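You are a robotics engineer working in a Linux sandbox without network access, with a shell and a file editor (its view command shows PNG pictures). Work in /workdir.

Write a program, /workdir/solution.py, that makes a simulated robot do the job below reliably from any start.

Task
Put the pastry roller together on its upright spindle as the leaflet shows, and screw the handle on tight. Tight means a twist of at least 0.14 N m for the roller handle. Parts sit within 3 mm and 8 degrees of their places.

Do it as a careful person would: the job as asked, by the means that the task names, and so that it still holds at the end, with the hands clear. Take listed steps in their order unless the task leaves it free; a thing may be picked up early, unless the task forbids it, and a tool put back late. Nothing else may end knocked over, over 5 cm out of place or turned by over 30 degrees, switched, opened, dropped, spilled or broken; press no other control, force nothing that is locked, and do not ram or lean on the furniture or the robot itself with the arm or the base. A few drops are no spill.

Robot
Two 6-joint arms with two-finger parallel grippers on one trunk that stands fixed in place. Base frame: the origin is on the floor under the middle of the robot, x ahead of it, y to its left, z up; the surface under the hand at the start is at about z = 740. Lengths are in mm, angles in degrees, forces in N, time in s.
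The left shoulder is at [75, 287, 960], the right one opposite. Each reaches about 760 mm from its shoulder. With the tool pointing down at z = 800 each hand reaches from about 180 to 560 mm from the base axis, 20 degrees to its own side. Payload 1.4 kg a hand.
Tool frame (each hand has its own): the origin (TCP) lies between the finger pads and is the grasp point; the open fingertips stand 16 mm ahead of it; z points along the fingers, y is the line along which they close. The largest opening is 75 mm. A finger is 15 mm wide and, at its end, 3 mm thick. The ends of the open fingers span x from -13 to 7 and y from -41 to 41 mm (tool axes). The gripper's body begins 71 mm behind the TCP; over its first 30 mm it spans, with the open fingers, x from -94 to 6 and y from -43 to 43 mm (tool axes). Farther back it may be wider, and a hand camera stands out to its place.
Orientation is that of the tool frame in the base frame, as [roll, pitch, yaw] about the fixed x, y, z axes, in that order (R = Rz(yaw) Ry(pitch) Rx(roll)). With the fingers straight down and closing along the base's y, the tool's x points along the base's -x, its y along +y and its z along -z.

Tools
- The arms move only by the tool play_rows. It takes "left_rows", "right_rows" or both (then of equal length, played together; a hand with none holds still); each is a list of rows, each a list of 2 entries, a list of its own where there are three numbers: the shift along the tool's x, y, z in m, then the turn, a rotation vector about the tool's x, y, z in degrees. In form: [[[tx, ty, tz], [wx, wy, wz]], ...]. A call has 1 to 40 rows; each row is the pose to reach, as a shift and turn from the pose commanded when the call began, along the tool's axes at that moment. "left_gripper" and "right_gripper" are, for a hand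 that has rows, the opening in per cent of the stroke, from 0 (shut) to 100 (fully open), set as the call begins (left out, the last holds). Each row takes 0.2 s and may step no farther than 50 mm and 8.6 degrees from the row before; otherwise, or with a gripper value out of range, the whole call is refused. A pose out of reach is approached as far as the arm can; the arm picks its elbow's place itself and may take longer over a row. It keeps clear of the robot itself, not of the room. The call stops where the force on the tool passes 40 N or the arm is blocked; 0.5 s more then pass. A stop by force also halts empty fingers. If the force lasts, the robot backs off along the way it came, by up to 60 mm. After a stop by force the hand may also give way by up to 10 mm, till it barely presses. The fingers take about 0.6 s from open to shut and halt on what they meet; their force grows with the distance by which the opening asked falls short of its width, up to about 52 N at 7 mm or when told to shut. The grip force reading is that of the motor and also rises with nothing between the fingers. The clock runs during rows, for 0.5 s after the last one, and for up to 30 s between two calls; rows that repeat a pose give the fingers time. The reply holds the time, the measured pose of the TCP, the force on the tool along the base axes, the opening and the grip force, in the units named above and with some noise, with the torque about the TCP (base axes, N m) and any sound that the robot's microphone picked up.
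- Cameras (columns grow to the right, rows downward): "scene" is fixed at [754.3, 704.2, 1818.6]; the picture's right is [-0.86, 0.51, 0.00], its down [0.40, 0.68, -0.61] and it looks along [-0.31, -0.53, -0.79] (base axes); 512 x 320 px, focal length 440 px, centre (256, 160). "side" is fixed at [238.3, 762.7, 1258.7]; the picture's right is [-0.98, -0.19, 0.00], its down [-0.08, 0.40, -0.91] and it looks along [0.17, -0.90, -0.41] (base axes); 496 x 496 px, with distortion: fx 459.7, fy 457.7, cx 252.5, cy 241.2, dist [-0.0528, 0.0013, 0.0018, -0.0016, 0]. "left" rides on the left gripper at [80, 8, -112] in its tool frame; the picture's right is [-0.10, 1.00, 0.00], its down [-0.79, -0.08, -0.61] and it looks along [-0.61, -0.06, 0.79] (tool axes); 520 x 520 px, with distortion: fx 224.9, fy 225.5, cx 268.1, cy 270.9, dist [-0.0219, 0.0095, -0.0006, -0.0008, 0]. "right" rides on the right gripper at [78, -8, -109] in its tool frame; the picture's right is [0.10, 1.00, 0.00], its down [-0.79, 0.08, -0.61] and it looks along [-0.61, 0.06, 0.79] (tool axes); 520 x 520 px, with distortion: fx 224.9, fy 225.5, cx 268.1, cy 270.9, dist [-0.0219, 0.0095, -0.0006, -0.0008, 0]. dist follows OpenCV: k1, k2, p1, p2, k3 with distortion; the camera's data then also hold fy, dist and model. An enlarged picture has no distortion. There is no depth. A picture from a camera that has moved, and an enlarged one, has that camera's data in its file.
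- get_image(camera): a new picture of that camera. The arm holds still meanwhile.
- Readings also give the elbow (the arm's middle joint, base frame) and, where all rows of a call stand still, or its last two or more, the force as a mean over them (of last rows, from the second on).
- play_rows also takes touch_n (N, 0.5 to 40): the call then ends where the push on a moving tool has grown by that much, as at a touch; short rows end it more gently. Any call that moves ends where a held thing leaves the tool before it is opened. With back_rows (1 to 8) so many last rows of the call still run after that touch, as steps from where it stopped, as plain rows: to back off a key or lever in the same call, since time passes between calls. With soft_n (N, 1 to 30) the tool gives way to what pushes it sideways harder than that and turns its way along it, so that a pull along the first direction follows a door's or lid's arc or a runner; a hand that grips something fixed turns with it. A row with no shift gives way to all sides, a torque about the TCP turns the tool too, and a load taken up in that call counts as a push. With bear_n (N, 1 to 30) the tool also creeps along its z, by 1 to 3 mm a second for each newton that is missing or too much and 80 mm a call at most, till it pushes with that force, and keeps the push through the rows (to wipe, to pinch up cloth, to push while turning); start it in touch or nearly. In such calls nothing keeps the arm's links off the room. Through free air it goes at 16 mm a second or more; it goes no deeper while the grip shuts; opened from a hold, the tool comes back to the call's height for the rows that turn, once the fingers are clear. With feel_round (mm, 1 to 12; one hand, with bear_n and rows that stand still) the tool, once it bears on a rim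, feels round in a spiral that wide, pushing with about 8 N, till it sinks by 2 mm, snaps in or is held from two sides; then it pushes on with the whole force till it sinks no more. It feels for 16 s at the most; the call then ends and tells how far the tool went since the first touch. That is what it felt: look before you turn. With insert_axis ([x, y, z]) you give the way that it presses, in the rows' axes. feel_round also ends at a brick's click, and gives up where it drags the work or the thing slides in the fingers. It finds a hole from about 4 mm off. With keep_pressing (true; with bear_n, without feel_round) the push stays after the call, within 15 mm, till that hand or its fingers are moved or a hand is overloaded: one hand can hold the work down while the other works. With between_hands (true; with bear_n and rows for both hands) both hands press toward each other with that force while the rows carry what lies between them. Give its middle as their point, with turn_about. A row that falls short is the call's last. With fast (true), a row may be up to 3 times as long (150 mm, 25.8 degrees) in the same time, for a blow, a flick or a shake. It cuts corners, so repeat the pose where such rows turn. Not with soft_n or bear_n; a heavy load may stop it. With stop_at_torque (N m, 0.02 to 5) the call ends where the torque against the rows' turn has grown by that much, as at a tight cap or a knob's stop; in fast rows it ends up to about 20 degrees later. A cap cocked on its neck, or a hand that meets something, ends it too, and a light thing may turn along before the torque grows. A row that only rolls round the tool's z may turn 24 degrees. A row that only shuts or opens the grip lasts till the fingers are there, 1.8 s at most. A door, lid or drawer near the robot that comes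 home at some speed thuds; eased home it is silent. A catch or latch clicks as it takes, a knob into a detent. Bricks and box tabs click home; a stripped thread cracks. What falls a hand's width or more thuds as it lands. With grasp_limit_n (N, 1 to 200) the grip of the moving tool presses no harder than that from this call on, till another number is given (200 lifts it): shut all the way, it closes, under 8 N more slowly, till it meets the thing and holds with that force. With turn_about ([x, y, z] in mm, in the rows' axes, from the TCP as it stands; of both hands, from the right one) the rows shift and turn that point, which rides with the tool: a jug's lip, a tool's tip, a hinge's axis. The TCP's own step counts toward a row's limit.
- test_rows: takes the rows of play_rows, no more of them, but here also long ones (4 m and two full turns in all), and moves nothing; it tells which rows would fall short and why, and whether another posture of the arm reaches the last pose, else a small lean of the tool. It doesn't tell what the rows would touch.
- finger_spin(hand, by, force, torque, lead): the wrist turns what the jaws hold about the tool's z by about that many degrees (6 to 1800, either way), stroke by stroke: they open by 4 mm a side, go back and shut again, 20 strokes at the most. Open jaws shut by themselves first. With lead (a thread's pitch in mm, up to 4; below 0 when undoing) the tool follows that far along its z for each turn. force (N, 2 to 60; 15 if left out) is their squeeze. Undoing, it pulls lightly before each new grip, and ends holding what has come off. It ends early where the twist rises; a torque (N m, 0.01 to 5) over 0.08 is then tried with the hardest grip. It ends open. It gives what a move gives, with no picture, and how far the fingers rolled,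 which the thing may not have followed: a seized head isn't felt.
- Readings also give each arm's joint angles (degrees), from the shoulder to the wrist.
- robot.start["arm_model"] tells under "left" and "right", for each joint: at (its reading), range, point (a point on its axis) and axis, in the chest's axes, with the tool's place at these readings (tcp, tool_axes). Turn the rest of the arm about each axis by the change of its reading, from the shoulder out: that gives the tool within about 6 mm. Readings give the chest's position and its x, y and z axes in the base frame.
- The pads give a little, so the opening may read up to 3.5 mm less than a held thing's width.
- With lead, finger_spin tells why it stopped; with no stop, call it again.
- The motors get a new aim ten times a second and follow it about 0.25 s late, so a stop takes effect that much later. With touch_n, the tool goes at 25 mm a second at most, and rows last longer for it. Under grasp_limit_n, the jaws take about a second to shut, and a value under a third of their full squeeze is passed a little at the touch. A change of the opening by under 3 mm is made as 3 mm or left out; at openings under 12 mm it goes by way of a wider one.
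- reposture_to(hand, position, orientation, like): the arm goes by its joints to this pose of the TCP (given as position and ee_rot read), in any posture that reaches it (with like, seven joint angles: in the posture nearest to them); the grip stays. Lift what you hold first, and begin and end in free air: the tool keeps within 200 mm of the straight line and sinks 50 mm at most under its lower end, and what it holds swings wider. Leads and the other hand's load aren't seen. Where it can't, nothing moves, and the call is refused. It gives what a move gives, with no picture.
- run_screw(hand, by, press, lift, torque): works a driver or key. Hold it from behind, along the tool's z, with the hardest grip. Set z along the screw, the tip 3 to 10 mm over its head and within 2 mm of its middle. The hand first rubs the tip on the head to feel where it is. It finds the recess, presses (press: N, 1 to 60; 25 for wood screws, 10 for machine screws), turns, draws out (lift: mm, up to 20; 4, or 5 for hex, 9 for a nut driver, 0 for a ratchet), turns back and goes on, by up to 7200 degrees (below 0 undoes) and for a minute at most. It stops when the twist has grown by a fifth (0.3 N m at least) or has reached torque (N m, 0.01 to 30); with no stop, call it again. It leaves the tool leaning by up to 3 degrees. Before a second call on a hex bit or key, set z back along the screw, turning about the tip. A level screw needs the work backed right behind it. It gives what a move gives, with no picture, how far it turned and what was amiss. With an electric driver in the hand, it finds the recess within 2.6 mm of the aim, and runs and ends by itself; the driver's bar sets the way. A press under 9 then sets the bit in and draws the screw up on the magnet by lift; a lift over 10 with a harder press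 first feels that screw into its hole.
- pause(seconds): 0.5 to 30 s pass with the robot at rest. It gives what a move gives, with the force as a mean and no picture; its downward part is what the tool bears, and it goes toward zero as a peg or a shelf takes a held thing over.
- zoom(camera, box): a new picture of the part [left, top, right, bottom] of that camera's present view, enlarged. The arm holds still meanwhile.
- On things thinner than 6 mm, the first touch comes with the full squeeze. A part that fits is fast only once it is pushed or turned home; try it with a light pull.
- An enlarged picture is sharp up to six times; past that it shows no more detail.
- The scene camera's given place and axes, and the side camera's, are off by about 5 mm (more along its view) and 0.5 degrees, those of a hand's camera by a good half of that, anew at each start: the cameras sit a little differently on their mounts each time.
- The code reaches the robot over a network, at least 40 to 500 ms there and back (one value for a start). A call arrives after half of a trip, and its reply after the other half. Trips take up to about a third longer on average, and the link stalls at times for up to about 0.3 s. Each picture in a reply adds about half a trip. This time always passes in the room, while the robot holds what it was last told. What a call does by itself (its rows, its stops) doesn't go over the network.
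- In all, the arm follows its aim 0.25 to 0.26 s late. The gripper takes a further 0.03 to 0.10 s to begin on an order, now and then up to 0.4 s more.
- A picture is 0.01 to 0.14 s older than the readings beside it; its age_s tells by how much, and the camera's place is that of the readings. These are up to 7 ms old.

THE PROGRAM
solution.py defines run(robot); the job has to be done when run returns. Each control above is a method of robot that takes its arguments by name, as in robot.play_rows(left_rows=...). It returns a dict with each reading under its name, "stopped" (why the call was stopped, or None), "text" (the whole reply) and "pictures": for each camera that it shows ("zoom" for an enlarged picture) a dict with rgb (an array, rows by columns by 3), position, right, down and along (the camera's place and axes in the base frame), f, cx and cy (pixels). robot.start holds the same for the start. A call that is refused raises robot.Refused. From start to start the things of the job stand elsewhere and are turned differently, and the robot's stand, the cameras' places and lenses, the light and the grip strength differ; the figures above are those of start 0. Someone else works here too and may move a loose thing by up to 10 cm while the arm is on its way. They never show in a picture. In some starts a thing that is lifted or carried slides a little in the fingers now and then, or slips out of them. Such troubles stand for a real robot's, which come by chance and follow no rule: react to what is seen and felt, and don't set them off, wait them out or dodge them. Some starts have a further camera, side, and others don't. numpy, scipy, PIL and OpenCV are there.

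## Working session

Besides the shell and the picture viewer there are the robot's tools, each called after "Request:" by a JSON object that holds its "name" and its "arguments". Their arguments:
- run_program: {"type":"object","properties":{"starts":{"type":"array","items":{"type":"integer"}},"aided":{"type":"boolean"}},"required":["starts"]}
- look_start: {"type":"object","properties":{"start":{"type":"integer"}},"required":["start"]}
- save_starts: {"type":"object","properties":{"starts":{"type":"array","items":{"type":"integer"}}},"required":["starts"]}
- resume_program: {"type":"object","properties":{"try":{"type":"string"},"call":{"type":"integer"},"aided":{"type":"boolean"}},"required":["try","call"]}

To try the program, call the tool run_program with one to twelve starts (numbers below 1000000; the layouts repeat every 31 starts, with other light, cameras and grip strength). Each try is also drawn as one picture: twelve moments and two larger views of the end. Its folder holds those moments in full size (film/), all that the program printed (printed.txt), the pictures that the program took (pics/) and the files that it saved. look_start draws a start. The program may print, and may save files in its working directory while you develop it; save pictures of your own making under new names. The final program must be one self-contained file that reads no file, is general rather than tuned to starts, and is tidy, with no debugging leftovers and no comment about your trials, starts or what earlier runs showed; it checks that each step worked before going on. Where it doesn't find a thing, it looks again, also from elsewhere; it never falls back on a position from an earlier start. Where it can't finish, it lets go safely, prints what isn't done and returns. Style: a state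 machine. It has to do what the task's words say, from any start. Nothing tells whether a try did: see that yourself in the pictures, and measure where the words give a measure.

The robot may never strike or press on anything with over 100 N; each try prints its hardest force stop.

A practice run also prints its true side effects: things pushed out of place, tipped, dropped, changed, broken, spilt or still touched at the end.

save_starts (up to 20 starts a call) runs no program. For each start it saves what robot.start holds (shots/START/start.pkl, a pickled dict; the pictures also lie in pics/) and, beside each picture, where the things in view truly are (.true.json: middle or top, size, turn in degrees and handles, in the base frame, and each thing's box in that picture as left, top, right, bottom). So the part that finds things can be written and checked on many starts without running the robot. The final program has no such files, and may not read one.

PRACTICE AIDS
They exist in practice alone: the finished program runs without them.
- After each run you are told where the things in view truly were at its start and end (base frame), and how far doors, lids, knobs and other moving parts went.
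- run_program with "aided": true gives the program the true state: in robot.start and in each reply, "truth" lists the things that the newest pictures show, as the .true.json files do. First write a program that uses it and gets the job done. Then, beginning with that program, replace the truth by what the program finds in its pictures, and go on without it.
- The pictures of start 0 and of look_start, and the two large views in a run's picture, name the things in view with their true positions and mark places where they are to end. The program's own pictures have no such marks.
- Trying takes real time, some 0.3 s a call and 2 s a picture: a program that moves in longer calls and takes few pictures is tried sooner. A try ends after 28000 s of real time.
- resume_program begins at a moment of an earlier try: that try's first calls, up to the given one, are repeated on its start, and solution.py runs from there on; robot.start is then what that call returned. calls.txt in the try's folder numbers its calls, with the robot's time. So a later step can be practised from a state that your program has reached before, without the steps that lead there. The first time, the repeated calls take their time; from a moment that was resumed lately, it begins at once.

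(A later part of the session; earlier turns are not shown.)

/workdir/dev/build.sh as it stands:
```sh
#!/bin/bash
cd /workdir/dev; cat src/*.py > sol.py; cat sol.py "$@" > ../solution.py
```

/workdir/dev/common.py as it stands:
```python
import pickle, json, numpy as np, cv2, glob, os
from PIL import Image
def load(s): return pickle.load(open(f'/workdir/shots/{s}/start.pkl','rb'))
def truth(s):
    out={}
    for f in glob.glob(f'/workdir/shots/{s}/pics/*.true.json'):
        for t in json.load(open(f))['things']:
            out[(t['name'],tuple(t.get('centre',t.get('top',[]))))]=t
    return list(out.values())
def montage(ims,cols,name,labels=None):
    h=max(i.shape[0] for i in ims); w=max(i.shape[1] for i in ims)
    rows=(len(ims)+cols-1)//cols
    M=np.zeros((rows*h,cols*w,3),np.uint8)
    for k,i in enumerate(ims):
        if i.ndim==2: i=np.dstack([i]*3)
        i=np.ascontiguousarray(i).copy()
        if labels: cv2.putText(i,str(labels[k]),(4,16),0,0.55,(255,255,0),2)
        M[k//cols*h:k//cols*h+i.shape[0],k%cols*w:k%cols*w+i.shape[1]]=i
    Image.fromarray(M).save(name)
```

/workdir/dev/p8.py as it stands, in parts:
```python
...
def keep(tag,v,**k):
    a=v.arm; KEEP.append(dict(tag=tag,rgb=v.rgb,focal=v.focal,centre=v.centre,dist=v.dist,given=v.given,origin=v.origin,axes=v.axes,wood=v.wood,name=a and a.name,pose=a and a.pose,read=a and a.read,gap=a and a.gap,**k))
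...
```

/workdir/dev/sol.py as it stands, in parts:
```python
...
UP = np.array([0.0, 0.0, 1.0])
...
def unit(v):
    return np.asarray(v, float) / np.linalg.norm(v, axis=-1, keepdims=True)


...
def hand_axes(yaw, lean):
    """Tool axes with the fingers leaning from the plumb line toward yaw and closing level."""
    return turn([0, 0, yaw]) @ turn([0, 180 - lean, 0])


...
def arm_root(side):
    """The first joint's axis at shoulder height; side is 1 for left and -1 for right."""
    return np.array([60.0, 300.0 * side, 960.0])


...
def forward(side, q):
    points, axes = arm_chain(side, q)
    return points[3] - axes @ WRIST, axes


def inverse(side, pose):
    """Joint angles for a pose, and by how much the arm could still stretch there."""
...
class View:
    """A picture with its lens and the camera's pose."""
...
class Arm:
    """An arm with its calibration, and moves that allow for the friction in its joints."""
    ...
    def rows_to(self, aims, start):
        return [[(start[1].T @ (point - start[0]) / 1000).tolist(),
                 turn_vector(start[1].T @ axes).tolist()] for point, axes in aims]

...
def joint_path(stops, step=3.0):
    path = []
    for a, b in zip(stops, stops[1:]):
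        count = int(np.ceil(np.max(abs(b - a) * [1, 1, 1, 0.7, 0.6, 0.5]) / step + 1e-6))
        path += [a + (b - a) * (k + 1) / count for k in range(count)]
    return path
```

Request:
{"name": "run_program", "arguments": {"starts": [0], "aided": true}}

```text
start 0: the program crashed; ended at 6 s after 5 calls; force stops 0; side effects: none; picture: runs/013_start0/film.png
truly, at the start (base frame, mm): crimping wheel middle [302.0, -81.0, 746.0], turned -143.0 degrees; long spacer middle [345.0, 32.0, 749.0], turned 100.0 degrees; spiked wheel middle [570.0, -32.0, 746.0], turned -45.0 degrees; short spacer middle [312.0, -226.0, 745.0], turned -35.0 degrees; spiked wheel middle [523.0, 67.0, 746.0], turned -76.0 degrees; short spacer middle [478.0, -103.0, 745.0], turned -49.0 degrees; spiked wheel middle [303.0, 110.0, 746.0], turned -160.0 degrees; long spacer middle [565.0, -103.0, 749.0], turned 113.0 degrees; crimping wheel middle [441.0, 155.0, 746.0], turned -119.0 degrees; end collar middle [327.0, -286.0, 744.0], turned 49.0 degrees; roller handle middle [395.0, -223.0, 754.0], turned -113.0 degrees; roller spindle middle [434.0, -31.0, 853.0], turned -94.0 degrees; long card divider middle [417.0, 302.0, 766.0], turned -4.0 degrees; short card divider middle [420.0, 338.0, 766.0], turned -4.0 degrees; divider stand middle [421.0, 356.0, 750.0], turned -94.0 degrees; short card divider middle [422.0, 374.0, 766.0], turned -4.0 degrees
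truly, at the end (base frame, mm): crimping wheel middle [302.0, -81.0, 746.0], turned -143.0 degrees; long spacer middle [345.0, 32.0, 749.0], turned 100.0 degrees; spiked wheel middle [570.0, -32.0, 746.0], turned -45.0 degrees; short spacer middle [312.0, -226.0, 745.0], turned -35.0 degrees; spiked wheel middle [523.0, 67.0, 746.0], turned -76.0 degrees; short spacer middle [478.0, -103.0, 745.0], turned -49.0 degrees; spiked wheel middle [303.0, 110.0, 746.0], turned -160.0 degrees; long spacer middle [565.0, -103.0, 749.0], turned 113.0 degrees; crimping wheel middle [441.0, 155.0, 746.0], turned -119.0 degrees; end collar middle [327.0, -286.0, 744.0], turned 49.0 degrees; roller handle middle [395.0, -223.0, 754.0], turned -113.0 degrees; short card divider middle [420.0, 338.0, 766.0], turned -4.0 degrees; long card divider middle [417.0, 302.0, 766.0], turned -4.0 degrees; short card divider middle [422.0, 374.0, 766.0], turned -4.0 degrees; short card divider middle [425.0, 410.0, 766.0], turned -4.0 degrees; divider stand middle [421.0, 356.0, 750.0], turned -94.0 degrees
Traceback (most recent call last):
  File "solution.py", line 767, in run
    try: main(robot)
         ~~~~^^^^^^^
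  File "solution.py", line 770, in main
    arms,b,park=survey(robot)
                ~~~~~~^^^^^^^
  File "solution.py", line 758, in survey
    go(a,a.joints_for((np.array(p)*[1,a.side,1.],hand_axes(yaw*a.side,lean)))); views.append(a.look()); keep('survey',views[-1],truth=robot.truth)
    ~~^^^^^^^^^^^^^^^^^^^^^^^^^^^^^^^^^^^^^^^^^^^^^^^^^^^^^^^^^^^^^^^^^^^^^^^^
  File "solution.py", line 743, in go
    def go(a,q): a.follow(joint_path([a.q,q])); a.learn()
                          ~~~~~~~~~~^^^^^^^^^
  File "solution.py", line 721, in joint_path
    count = int(np.ceil(np.max(abs(b - a) * [1, 1, 1, 0.7, 0.6, 0.5]) / step + 1e-6))
                                   ~~^~~
TypeError: unsupported operand type(s) for -: 'NoneType' and 'float'
```

```bash
cd /workdir/runs; cat 013_start0/log.txt; cat 013_start0/printed.txt | tail
```

```text
  File "solution.py", line 758, in survey
    go(a,a.joints_for((np.array(p)*[1,a.side,1.],hand_axes(yaw*a.side,lean)))); views.append(a.look()); keep('survey',views[-1],truth=robot.truth)
    ~~^^^^^^^^^^^^^^^^^^^^^^^^^^^^^^^^^^^^^^^^^^^^^^^^^^^^^^^^^^^^^^^^^^^^^^^^
  File "solution.py", line 743, in go
    def go(a,q): a.follow(joint_path([a.q,q])); a.learn()
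                          ~~~~~~~~~~^^^^^^^^^
  File "solution.py", line 721, in joint_path
    count = int(np.ceil(np.max(abs(b - a) * [1, 1, 1, 0.7, 0.6, 0.5]) / step + 1e-6))
                                   ~~^~~
TypeError: unsupported operand type(s) for -: 'NoneType' and 'float'
```

```bash
cd /workdir/dev; cat > t10.py <<'EOF'
from common import *
from sol import *
np.set_printoptions(precision=0,suppress=True,linewidth=200)
for p,yaw,lean in [((300,160,1025),-10,0),((400,210,1025),-45,20),((420,70,1025),-15,28),((340,90,1025),-80,18),((400,250,1025),10,12),((260,230,900),-25,8)]:
    print(p,inverse(1,(np.array(p,float),hand_axes(yaw,lean))))
EOF
python t10.py
```

```text
(300, 160, 1025) (array([28., 11., 82., 87., 90., 18.]), np.float64(88.51168672312417))
(400, 210, 1025) (array([ 14.,  11.,  82.,  70.,  80., -30.]), np.float64(89.41411809631205))
(420, 70, 1025) (array([34., 20., 72., 61., 99., 17.]), np.float64(66.03029686345656))
(340, 90, 1025) (array([ 36.,  13.,  79.,  75.,  78., -43.]), np.float64(81.2064988562044))
(400, 250, 1025) (array([ 8., 16., 76., 77., 94., 18.]), np.float64(73.22103883692421))
(260, 230, 900) (array([ 20.,  -8., 130.,  50.,  89.,  -5.]), np.float64(242.88598993433283))
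```

```bash
cd /workdir/dev; sed -i 's/^SURVEY=.*/SURVEY=[((300,160,1025),-10,5),((450,230,1025),-45,16),((470,70,1025),-10,24),((350,90,1025),-85,18),((260,230,900),-25,8)]/' p8.py; sed -i 's/for p,yaw,lean in .*/for p,yaw,lean in [((300,160,1025),-10,5),((450,230,1025),-45,16),((470,70,1025),-10,24),((350,90,1025),-85,18),((260,230,900),-25,8)]:/' t10.py; python t10.py; ./build.sh p8.py
```

```text
(300, 160, 1025) (array([28.,  7., 86., 82., 92., 18.]), np.float64(100.13767736484675))
(450, 230, 1025) (array([ 10.,  26.,  62.,  79.,  81., -34.]), np.float64(44.42911021743794))
(470, 70, 1025) (array([30., 38., 44., 76., 98., 19.]), np.float64(17.618523600989477))
(350, 90, 1025) (array([ 35.,  16.,  76.,  77.,  76., -49.]), np.float64(73.48019611220786))
(260, 230, 900) (array([ 20.,  -8., 130.,  50.,  89.,  -5.]), np.float64(242.88598993433283))
```

Request:
{"name": "run_program", "arguments": {"starts": [0], "aided": true}}

```text
start 0: the program ran to its end; ended at 430 s after 211 calls; force stops 5, the hardest at 712 N; side effects: none; picture: runs/014_start0/film.png
truly, at the start (base frame, mm): crimping wheel middle [302.0, -81.0, 746.0], turned -143.0 degrees; long spacer middle [345.0, 32.0, 749.0], turned 100.0 degrees; spiked wheel middle [570.0, -32.0, 746.0], turned -45.0 degrees; short spacer middle [312.0, -226.0, 745.0], turned -35.0 degrees; spiked wheel middle [523.0, 67.0, 746.0], turned -76.0 degrees; short spacer middle [478.0, -103.0, 745.0], turned -49.0 degrees; spiked wheel middle [303.0, 110.0, 746.0], turned -160.0 degrees; long spacer middle [565.0, -103.0, 749.0], turned 113.0 degrees; crimping wheel middle [441.0, 155.0, 746.0], turned -119.0 degrees; end collar middle [327.0, -286.0, 744.0], turned 49.0 degrees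; roller handle middle [395.0, -223.0, 754.0], turned -113.0 degrees; roller spindle middle [434.0, -31.0, 853.0], turned -94.0 degrees; long card divider middle [417.0, 302.0, 766.0], turned -4.0 degrees; short card divider middle [420.0, 338.0, 766.0], turned -4.0 degrees; divider stand middle [421.0, 356.0, 750.0], turned -94.0 degrees; short card divider middle [422.0, 374.0, 766.0], turned -4.0 degrees
truly, at the end (base frame, mm): crimping wheel middle [302.0, -81.0, 746.0], turned -143.0 degrees; long spacer middle [434.0, -31.0, 844.0], turned 108.0 degrees; spiked wheel middle [570.0, -32.0, 746.0], turned -45.0 degrees; short spacer middle [435.0, -31.0, 870.0], turned -18.0 degrees; spiked wheel middle [434.0, -31.0, 859.0], turned -93.0 degrees; short spacer middle [478.0, -103.0, 745.0], turned -49.0 degrees; spiked wheel middle [303.0, 110.0, 746.0], turned -160.0 degrees; long spacer middle [565.0, -103.0, 749.0], turned 113.0 degrees; crimping wheel middle [434.0, -31.0, 829.0], turned -143.0 degrees; end collar middle [339.0, -286.0, 744.0], turned 43.0 degrees; roller handle middle [395.0, -223.0, 754.0], turned -113.0 degrees; short card divider middle [420.0, 338.0, 766.0], turned -4.0 degrees; long card divider middle [417.0, 302.0, 766.0], turned -4.0 degrees; short card divider middle [422.0, 374.0, 766.0], turned -4.0 degrees; short card divider middle [425.0, 410.0, 766.0], turned -4.0 degrees; divider stand middle [421.0, 356.0, 750.0], turned -94.0 degrees
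```

```bash
cd /workdir/runs; cat 014_start0/log.txt
```

```text
[(array([-0.8, -1.6,  1.5]), array([ 4.8, -0.1,  1.5])), (array([-1. , -0.5,  2.1]), array([-14.1,  -3. ,   8.1]))] 12 [433.3 -34.  744. ]
crimping wheel left hover moved [ 3.5 -1.5  0. ]
 touch [-1.9  1.1 -1.4] [-3.5  1.1  9.7]
 gap 49.8 [ 1.6 -0.1 -1.6] 52.3
 ring-tip [-8. -6. 24.] gap 49.8
  exact [-0.1  0.2 -1.2]
 ring-tip [-2. -1. 18.] gap 49.8
  exact [0.2 0.4 0.9]
 down [ -0.6  -0.5 -38.8] [ 5.3 -4.8  2. ]
 ring-tip [  0.   1. -19.]
 low [ -2.8  -1.1 -88.4] [ 0.2 -0.1  2.3]
None []
 rests [435. -31. 829.] [435. -31. 853.]
long spacer left hover moved [10.7 -6.5  0. ]
 touch [0.3 1.1 1.2] [-2.3  2.9 10.7]
 gap 20.1 [ 0.4 -0.8  0.8] 52.2
 ring-tip [-17.   1.  25.] gap 20.1
  exact [ 0.2  0.7 -3.2]
 ring-tip [ 1.  1. 17.] gap 20.1
  exact [-1.6 -0.6 -5.9]
  off exact [-0.3  0.2  5.2]
 down [  0.6  -0.7 -41.8] [ 6.6 -6.9  2. ]
 ring-tip [  1.   0. -23.]
 low [ -0.1  -0.  -91.7] [ 0.4 -0.4  2.3]
None []
 rests [434. -31. 844.] [434. -31. 853.]
spiked wheel left hover moved [ 6.9 -2.6  0. ]
 touch [0.1 0.5 0.2] [-2.1 -0.4  7.3]
 gap 49.5 [ 1.5 -1.2 -0.1] 52.3
 ring-tip [-8.  0. 24.] gap 49.5
  exact [ 0.  -0.2 -0.4]
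 ring-tip [-1. -1. 20.] gap 49.5
  exact [ 0.2 -0.3  0.9]
  off exact [ 0.7  1.2 -7. ]
 down [  1.7   0.3 -44.8] [ 5.6 -5.3  2.1]
 ring-tip [  1.   0. -26.]
 low [  1.1  -0.2 -93.5] [ 3.8 -3.2  1.3]
None []
 rests [434. -31. 859.] [434. -31. 853.]
short spacer right hover moved [2.5 3.5 0. ]
STOP play_rows stopped in row 11 (right hand): the force on the tool passed its limit at 44 N (the readings are from after the stop); the commanded pose is now the measured one
 touch [-3.1 -0.5  7.2] [-2.2 -1.6  5.3]
 gap 18.0 [-3.2 -1.   7.6] 51.7
 ring-tip [ -7. -10.  32.] gap 17.7
  exact [-4.  -3.   5.4]
 ring-tip [-5.  0. 26.] gap 17.4
  exact [-1.5  0.8  2.8]
 down [  2.3  -0.6 -14. ] [0.5 0.  3.7]
 ring-tip [2. 0. 5.]
04.3] right_ee_rot: [-179.0, 31.4, -142.8] right_contact_force: [-0.3, 0.8, 2.5] right_mean force: [-0.31, 0.42, 2.46] right_ft_torque: [-0.13, 0.01, 0.01] right_finger_gap: 17.1 right_grip_force: 52.0 right_joint angles: [35.9, 27.6, 0.0, 90.3, 30.6, 90.3, -1.1] right_elbow: [175.0, -216.8, 1194.0] right joints allow a turn about the tool's z of: [120.0, -120.0] chest position: [0.0, 0.0, 959.9] chest axes: [[1.0, 0.0, 0.0], [0.0, 1.0, 0.0], [0.0, 0.0, 1.0]] stops so far: 1, the hardest at 44 N
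 felt [  3.7   0.8 -92.5] [-0.3  0.8  2.5] 17.1
 low [  -1.1    2.4 -104.9] [-1.6 -1.1  2. ]
None []
 rests [435. -31. 870.] [434. -31. 853.]
end collar right hover moved [ 1.8 -1.   0. ]
STOP play_rows stopped in row 11 (right hand): the force on the tool passed its limit at 42 N (the readings are from after the stop); the commanded pose is now the measured one
 touch [-4.8  0.9  7. ] [-2.   0.7  6.3]
 gap 0.0 [-4.5  0.3  7.6] 38.0
STOP play_rows stopped in row 3 (right hand): the force on the tool passed its limit at 712 N (the readings are from after the stop); the commanded pose is now the measured one
 ring-tip [ -93.  -256.  -217.5] gap 0.0
  exact [ -98.6 -251.8 -238.1]
 ring-tip [ -93.  -256.  -217.5] gap 0.0
  exact [ -94.5 -251.  -237.6]
  off exact [ -97.5 -253.5 -237.7]
STOP play_rows stopped in row 34 (right hand): the force on the tool passed its limit at 105 N (the readings are from after the stop); the commanded pose is now the measured one
 down [-215.1 -106.5 -246.2] [1.3 1.  4.1]
 ring-tip [ -95.  -255.  -218.5]
 low [-113.9 -211.  -246.2] [ 1.2 -0.5  9.9]
None []
 rests [ 339. -286.  744.] [434. -31. 853.]
STOP play_rows stopped in row 2 (right hand): the force on the tool passed its limit at 46 N (the readings are from after the stop); the commanded pose is now the measured one
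```

```bash
cd /workdir/runs/014_start0; ls . film | head -40; tail -48 calls.txt | cut -c1-230
```

```text
.:
calls.txt
clutter.png
film
film.png
keep.pkl
log.txt
pics
printed.txt
solution.py

film:
00_0s.png
01_20s.png
02_49s.png
03_68s.png
04_92s.png
05_117s.png
06_151s.png
07_191s.png
08_241s.png
09_288s.png
10_363s.png
11_430s.png
164 360.2 s play_rows
165 363.1 s play_rows
166 363.3 s get_image
167 365.4 s play_rows
168 366.3 s reposture_to
169 367.8 s pause
170 371.9 s play_rows
171 373.6 s play_rows
172 377.9 s play_rows
173 381.1 s play_rows
174 381.3 s get_image
175 381.6 s zoom
176 383.6 s play_rows
177 386.9 s play_rows
178 387.0 s zoom
179 389.2 s play_rows
180 389.4 s zoom
181 391.7 s play_rows
182 392.6 s play_rows
183 393.8 s play_rows
184 394.0 s zoom
185 395.0 s play_rows
186 395.9 s play_rows
187 396.8 s play_rows
188 397.6 s play_rows
189 398.5 s play_rows
190 398.7 s zoom
191 399.7 s play_rows
192 400.6 s play_rows
193 401.4 s play_rows
194 402.3 s play_rows
195 403.2 s play_rows
196 404.1 s play_rows
197 404.9 s play_rows
198 405.8 s play_rows
199 406.7 s play_rows
200 407.6 s play_rows
201 408.6 s play_rows
202 415.9 s play_rows
203 416.1 s zoom
204 417.1 s play_rows
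205 420.0 s play_rows
206 420.9 s play_rows
207 421.1 s get_image
208 422.2 s play_rows
209 423.1 s reposture_to
210 424.6 s pause
211 429.5 s play_rows
```

View /workdir/runs/014_start0/film.png

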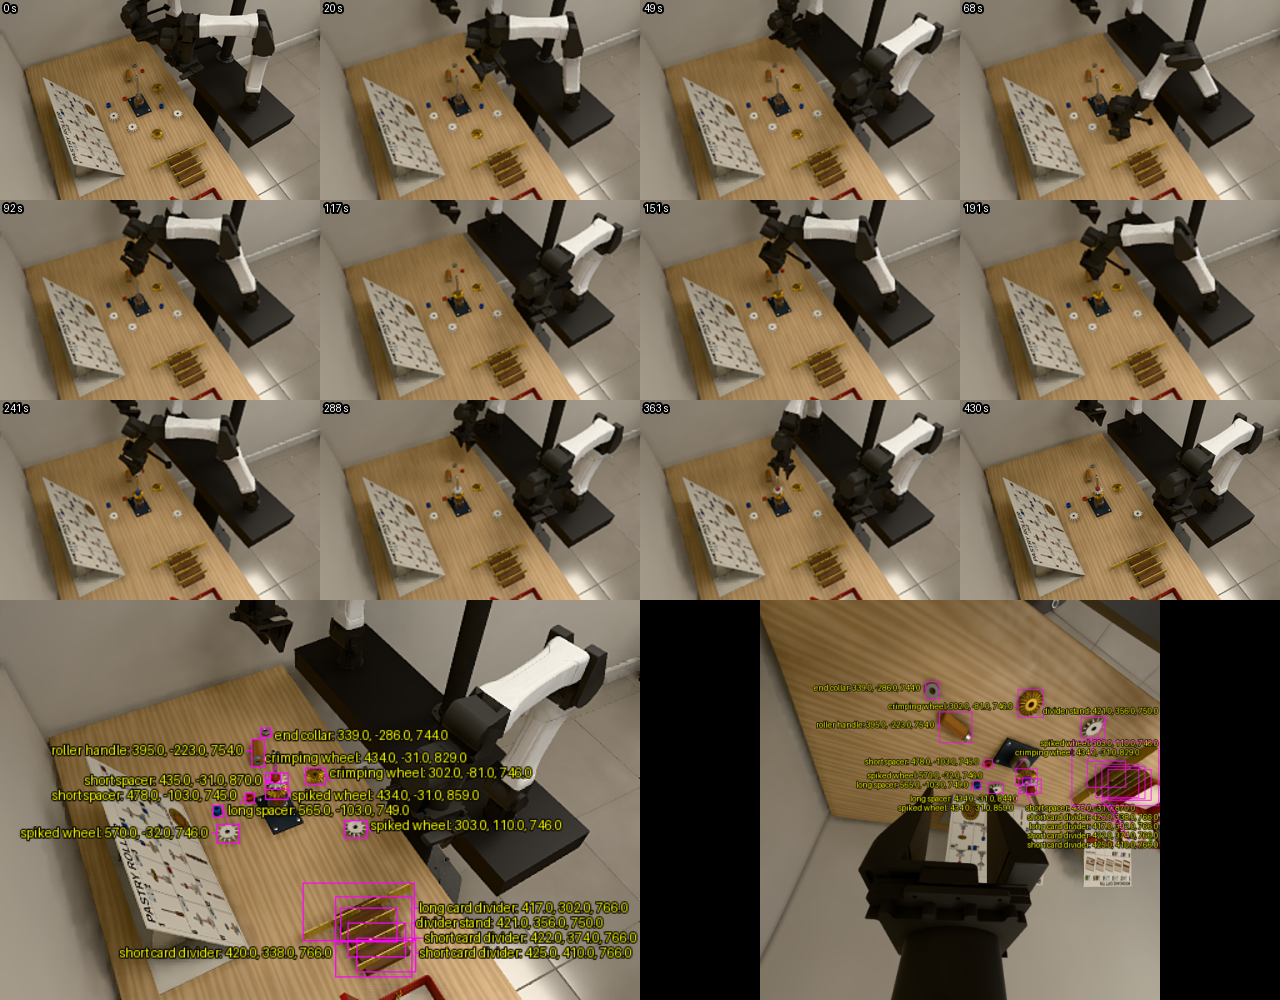

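```bash
cd /workdir/dev; cat > p9.py <<'EOF'
def run(robot):
    a=Arm(robot,'right'); a.aim=a.read
    print('at',a.read[0])
    P=a.read[0]*[1,1,0]+1000*UP-60*unit((a.read[0]-arm_root(a.side))*[1,1,0])
    aims=[forward(a.side,q) for q in joint_path([a.q,inverse(a.side,(P,a.read[1]))[0]])]
    r=robot.play_rows(right_rows=a.rows_to(aims,a.aim))
    print(len(aims),'rows; stopped:',r['stopped']); print([k for k in r if not k.startswith('left')])
    print('\n'.join(l for l in r['text'].split('\n') if not l.startswith(('left','chest'))))
EOF
./build.sh p9.py
```

```text
(no output)
```

Request:
{"name": "resume_program", "arguments": {"try": "014_start0", "call": 181, "aided": true}}

```text
start 0: the program ran to its end; ended at 396 s after 1 calls; force stops 2, the hardest at 44 N; side effects: none; picture: runs/015_start0/film.png
truly, at the start (base frame, mm): crimping wheel middle [302.0, -81.0, 746.0], turned -143.0 degrees; long spacer middle [345.0, 32.0, 749.0], turned 100.0 degrees; spiked wheel middle [570.0, -32.0, 746.0], turned -45.0 degrees; short spacer middle [312.0, -226.0, 745.0], turned -35.0 degrees; spiked wheel middle [523.0, 67.0, 746.0], turned -76.0 degrees; short spacer middle [478.0, -103.0, 745.0], turned -49.0 degrees; spiked wheel middle [303.0, 110.0, 746.0], turned -160.0 degrees; long spacer middle [565.0, -103.0, 749.0], turned 113.0 degrees; crimping wheel middle [441.0, 155.0, 746.0], turned -119.0 degrees; end collar middle [327.0, -286.0, 744.0], turned 49.0 degrees; roller handle middle [395.0, -223.0, 754.0], turned -113.0 degrees; roller spindle middle [434.0, -31.0, 853.0], turned -94.0 degrees; long card divider middle [417.0, 302.0, 766.0], turned -4.0 degrees; short card divider middle [420.0, 338.0, 766.0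], turned -4.0 degrees; divider stand middle [421.0, 356.0, 750.0], turned -94.0 degrees; short card divider middle [422.0, 374.0, 766.0], turned -4.0 degrees
truly, at the end (base frame, mm): crimping wheel middle [302.0, -81.0, 746.0], turned -143.0 degrees; long spacer middle [434.0, -31.0, 844.0], turned 108.0 degrees; spiked wheel middle [570.0, -32.0, 746.0], turned -45.0 degrees; short spacer middle [435.0, -31.0, 870.0], turned -18.0 degrees; spiked wheel middle [434.0, -31.0, 859.0], turned -93.0 degrees; short spacer middle [478.0, -103.0, 745.0], turned -49.0 degrees; spiked wheel middle [303.0, 110.0, 746.0], turned -160.0 degrees; long spacer middle [565.0, -103.0, 749.0], turned 113.0 degrees; crimping wheel middle [434.0, -31.0, 829.0], turned -143.0 degrees; end collar middle [315.0, -288.0, 744.0], turned 44.0 degrees; roller handle middle [395.0, -223.0, 754.0], turned -113.0 degrees; short card divider middle [420.0, 338.0, 766.0], turned -4.0 degrees; long card divider middle [417.0, 302.0, 766.0], turned -4.0 degrees; short card divider middle [422.0, 374.0, 766.0], turned -4.0 degrees; short card divider middle [425.0, 410.0, 766.0], turned -4.0 degrees; divider stand middle [421.0, 356.0, 750.0], turned -94.0 degrees
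at [ 317.3 -288.9  796.3]
16 rows; stopped: None
['stopped', 'text', 'time_s', 'right_position', 'right_ee_rot', 'right_contact_force', 'right_ft_torque', 'right_finger_gap', 'right_grip_force', 'right_joint angles', 'right_elbow', "right joints allow a turn about the tool's z of", 'chest position', 'chest axes', 'stops so far', 'truth', 'pictures']
time_s: 395.6
right_position: [265.5, -292.6, 1000.9]
right_ee_rot: [-177.8, 32.7, -175.3]
right_contact_force: [-0.2, 1.0, -2.9]
right_ft_torque: [-0.01, -0.08, -0.03]
right_finger_gap: 0.0
right_grip_force: 38.5
right_joint angles: [3.5, -35.6, 0.0, 127.4, 55.6, 91.5, -1.0]
right_elbow: [-73.9, -307.8, 1175.1]
right joints allow a turn about the tool's z of: [130.0, -130.0]
stops so far: 2, the hardest at 44 N
```

```bash
cd /workdir/dev; cat > p9.py <<'EOF'
def run(robot):
    r=robot.start
    print('stopped:',r.get('stopped')); print([k for k in r if not k.startswith(('left','right','chest'))])
    print('\n'.join(l for l in r['text'].split('\n') if not l.startswith(('left','chest'))))
EOF
./build.sh p9.py
```

```text
(no output)
```

Request:
{"name": "resume_program", "arguments": {"try": "014_start0", "call": 182, "aided": true}}

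```text
start 0: the program ran to its end; ended at 393 s after 0 calls; force stops 0; side effects: none; picture: runs/016_start0/film.png
truly, at the start (base frame, mm): crimping wheel middle [302.0, -81.0, 746.0], turned -143.0 degrees; long spacer middle [345.0, 32.0, 749.0], turned 100.0 degrees; spiked wheel middle [570.0, -32.0, 746.0], turned -45.0 degrees; short spacer middle [312.0, -226.0, 745.0], turned -35.0 degrees; spiked wheel middle [523.0, 67.0, 746.0], turned -76.0 degrees; short spacer middle [478.0, -103.0, 745.0], turned -49.0 degrees; spiked wheel middle [303.0, 110.0, 746.0], turned -160.0 degrees; long spacer middle [565.0, -103.0, 749.0], turned 113.0 degrees; crimping wheel middle [441.0, 155.0, 746.0], turned -119.0 degrees; end collar middle [327.0, -286.0, 744.0], turned 49.0 degrees; roller handle middle [395.0, -223.0, 754.0], turned -113.0 degrees; roller spindle middle [434.0, -31.0, 853.0], turned -94.0 degrees; long card divider middle [417.0, 302.0, 766.0], turned -4.0 degrees; short card divider middle [420.0, 338.0, 766.0], turned -4.0 degrees; divider stand middle [421.0, 356.0, 750.0], turned -94.0 degrees; short card divider middle [422.0, 374.0, 766.0], turned -4.0 degrees
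truly, at the end (base frame, mm): crimping wheel middle [302.0, -81.0, 746.0], turned -143.0 degrees; long spacer middle [434.0, -31.0, 844.0], turned 108.0 degrees; spiked wheel middle [570.0, -32.0, 746.0], turned -45.0 degrees; short spacer middle [435.0, -31.0, 870.0], turned -18.0 degrees; spiked wheel middle [434.0, -31.0, 859.0], turned -93.0 degrees; short spacer middle [478.0, -103.0, 745.0], turned -49.0 degrees; spiked wheel middle [303.0, 110.0, 746.0], turned -160.0 degrees; long spacer middle [565.0, -103.0, 749.0], turned 113.0 degrees; crimping wheel middle [434.0, -31.0, 829.0], turned -143.0 degrees; end collar middle [315.0, -288.0, 744.0], turned 44.0 degrees; roller handle middle [395.0, -223.0, 754.0], turned -113.0 degrees; short card divider middle [420.0, 338.0, 766.0], turned -4.0 degrees; long card divider middle [417.0, 302.0, 766.0], turned -4.0 degrees; roller spindle middle [434.0, -31.0, 853.0], turned -94.0 degrees; short card divider middle [422.0, 374.0, 766.0], turned -4.0 degrees; short card divider middle [425.0, 410.0, 766.0], turned -4.0 degrees
stopped: None
['stopped', 'text', 'time_s', 'stops so far', 'truth', 'pictures', 'arm_model']
time_s: 392.6
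right_position: [321.0, -288.1, 805.7]
right_ee_rot: [-177.8, 33.1, -175.1]
right_contact_force: [3.1, -0.6, -2.3]
right_ft_torque: [0.0, -0.06, 0.06]
right_finger_gap: 0.0
right_grip_force: 38.8
right_joint angles: [3.8, -3.5, 0.0, 157.0, -6.6, 91.6, -1.0]
right_elbow: [63.8, -300.0, 1224.1]
right hand out of reach, approached as far as the arm can: row 1 (row 1: the arm would meet the robot's body; short by 14.0 mm and 1.0 degrees)
right joints allow a turn about the tool's z of: [120.0, -120.0]
stops so far: 2, the hardest at 44 N
```

```bash
cd /workdir/dev; cat > kp.py <<'EOF'
from common import *
import sol
from sol import *
np.set_printoptions(precision=1,suppress=True,linewidth=200)
def kept(run): return pickle.load(open(sorted(glob.glob('/workdir/runs/*'+run+'/keep.pkl'))[-1],'rb'))
def view_of(k):
    v=View(dict(rgb=k['rgb'],f=k['focal'][0],fy=k['focal'][1],cx=k['centre'][0],cy=k['centre'][1],dist=k['dist'],position=k['origin'],right=k['axes'][:,0],down=k['axes'][:,1],along=k['axes'][:,2]),None,k['wood'])
    return v
if __name__=='__main__':
    import sys
    K=kept(sys.argv[1]); tags=sys.argv[2].split(','); cols=int(sys.argv[3]); sz=int(sys.argv[4])
    S=[(i,k) for i,k in enumerate(K) if k['tag'] in tags]
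    if len(sys.argv)>5: S=eval('S['+sys.argv[5]+']')
    montage([cv2.resize(k['rgb'],(sz,sz),interpolation=cv2.INTER_AREA) for i,k in S],cols,'m1.png',[f"{i} {k['tag']}" for i,k in S])
EOF
python kp.py 014_start0 hoverzoom,touch,closed,above,down 6 330 :27
```

```text
(no output)
```

View /workdir/dev/m1.png

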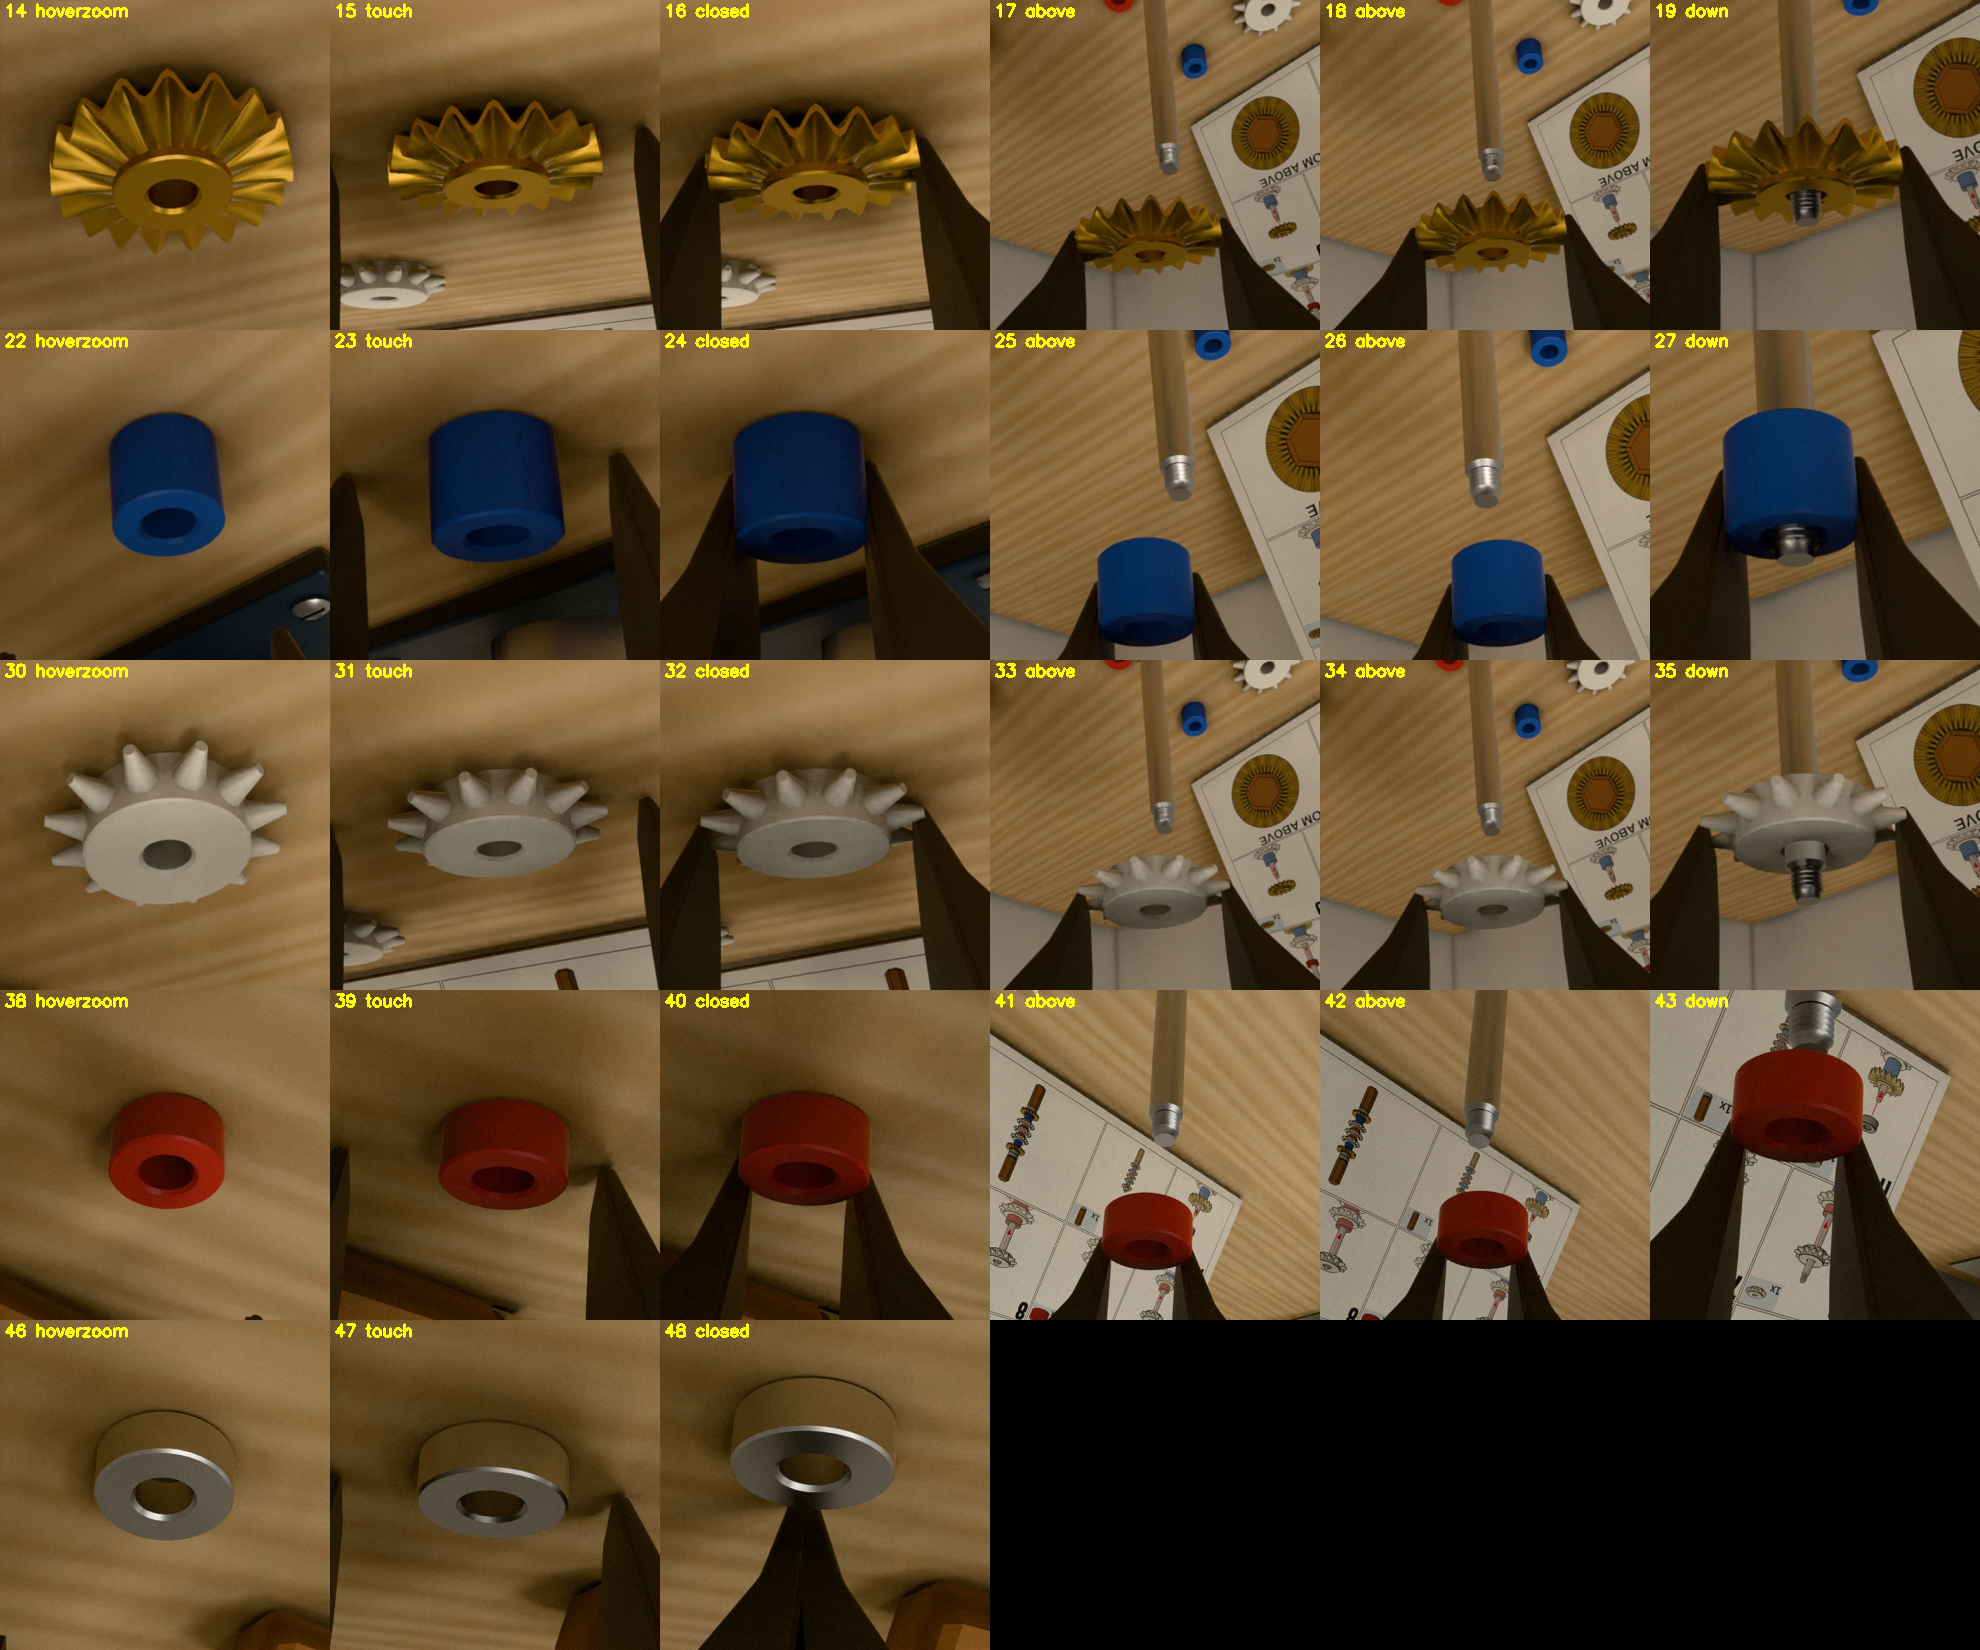

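```bash
cd /workdir/dev; python - <<'EOF'
from kp import *
K=kept('014_start0')
g=lambda im:(255*(im/255.)**0.6).astype('u1')
def crop(i,x,y,h): return g(cv2.resize(K[i]['rgb'][y-h:y+h,x-h:x+h],(440,440),interpolation=cv2.INTER_CUBIC))
F=[i for i,k in enumerate(K) if k['tag']=='fingers']; print(F,K[26]['focal'],K[F[0]]['focal'])
montage([crop(24,222,240,130),crop(16,245,270,130),crop(48,240,190,140),crop(26,258,235,65),crop(43,255,80,80),crop(42,258,205,65),g(cv2.resize(K[F[0]]['rgb'],(440,440))),g(cv2.resize(K[F[1]]['rgb'],(440,440)))],4,'m1.png')
EOF
```

```text
[6, 12] [939.5 939.5] [775.4 775.4]
```

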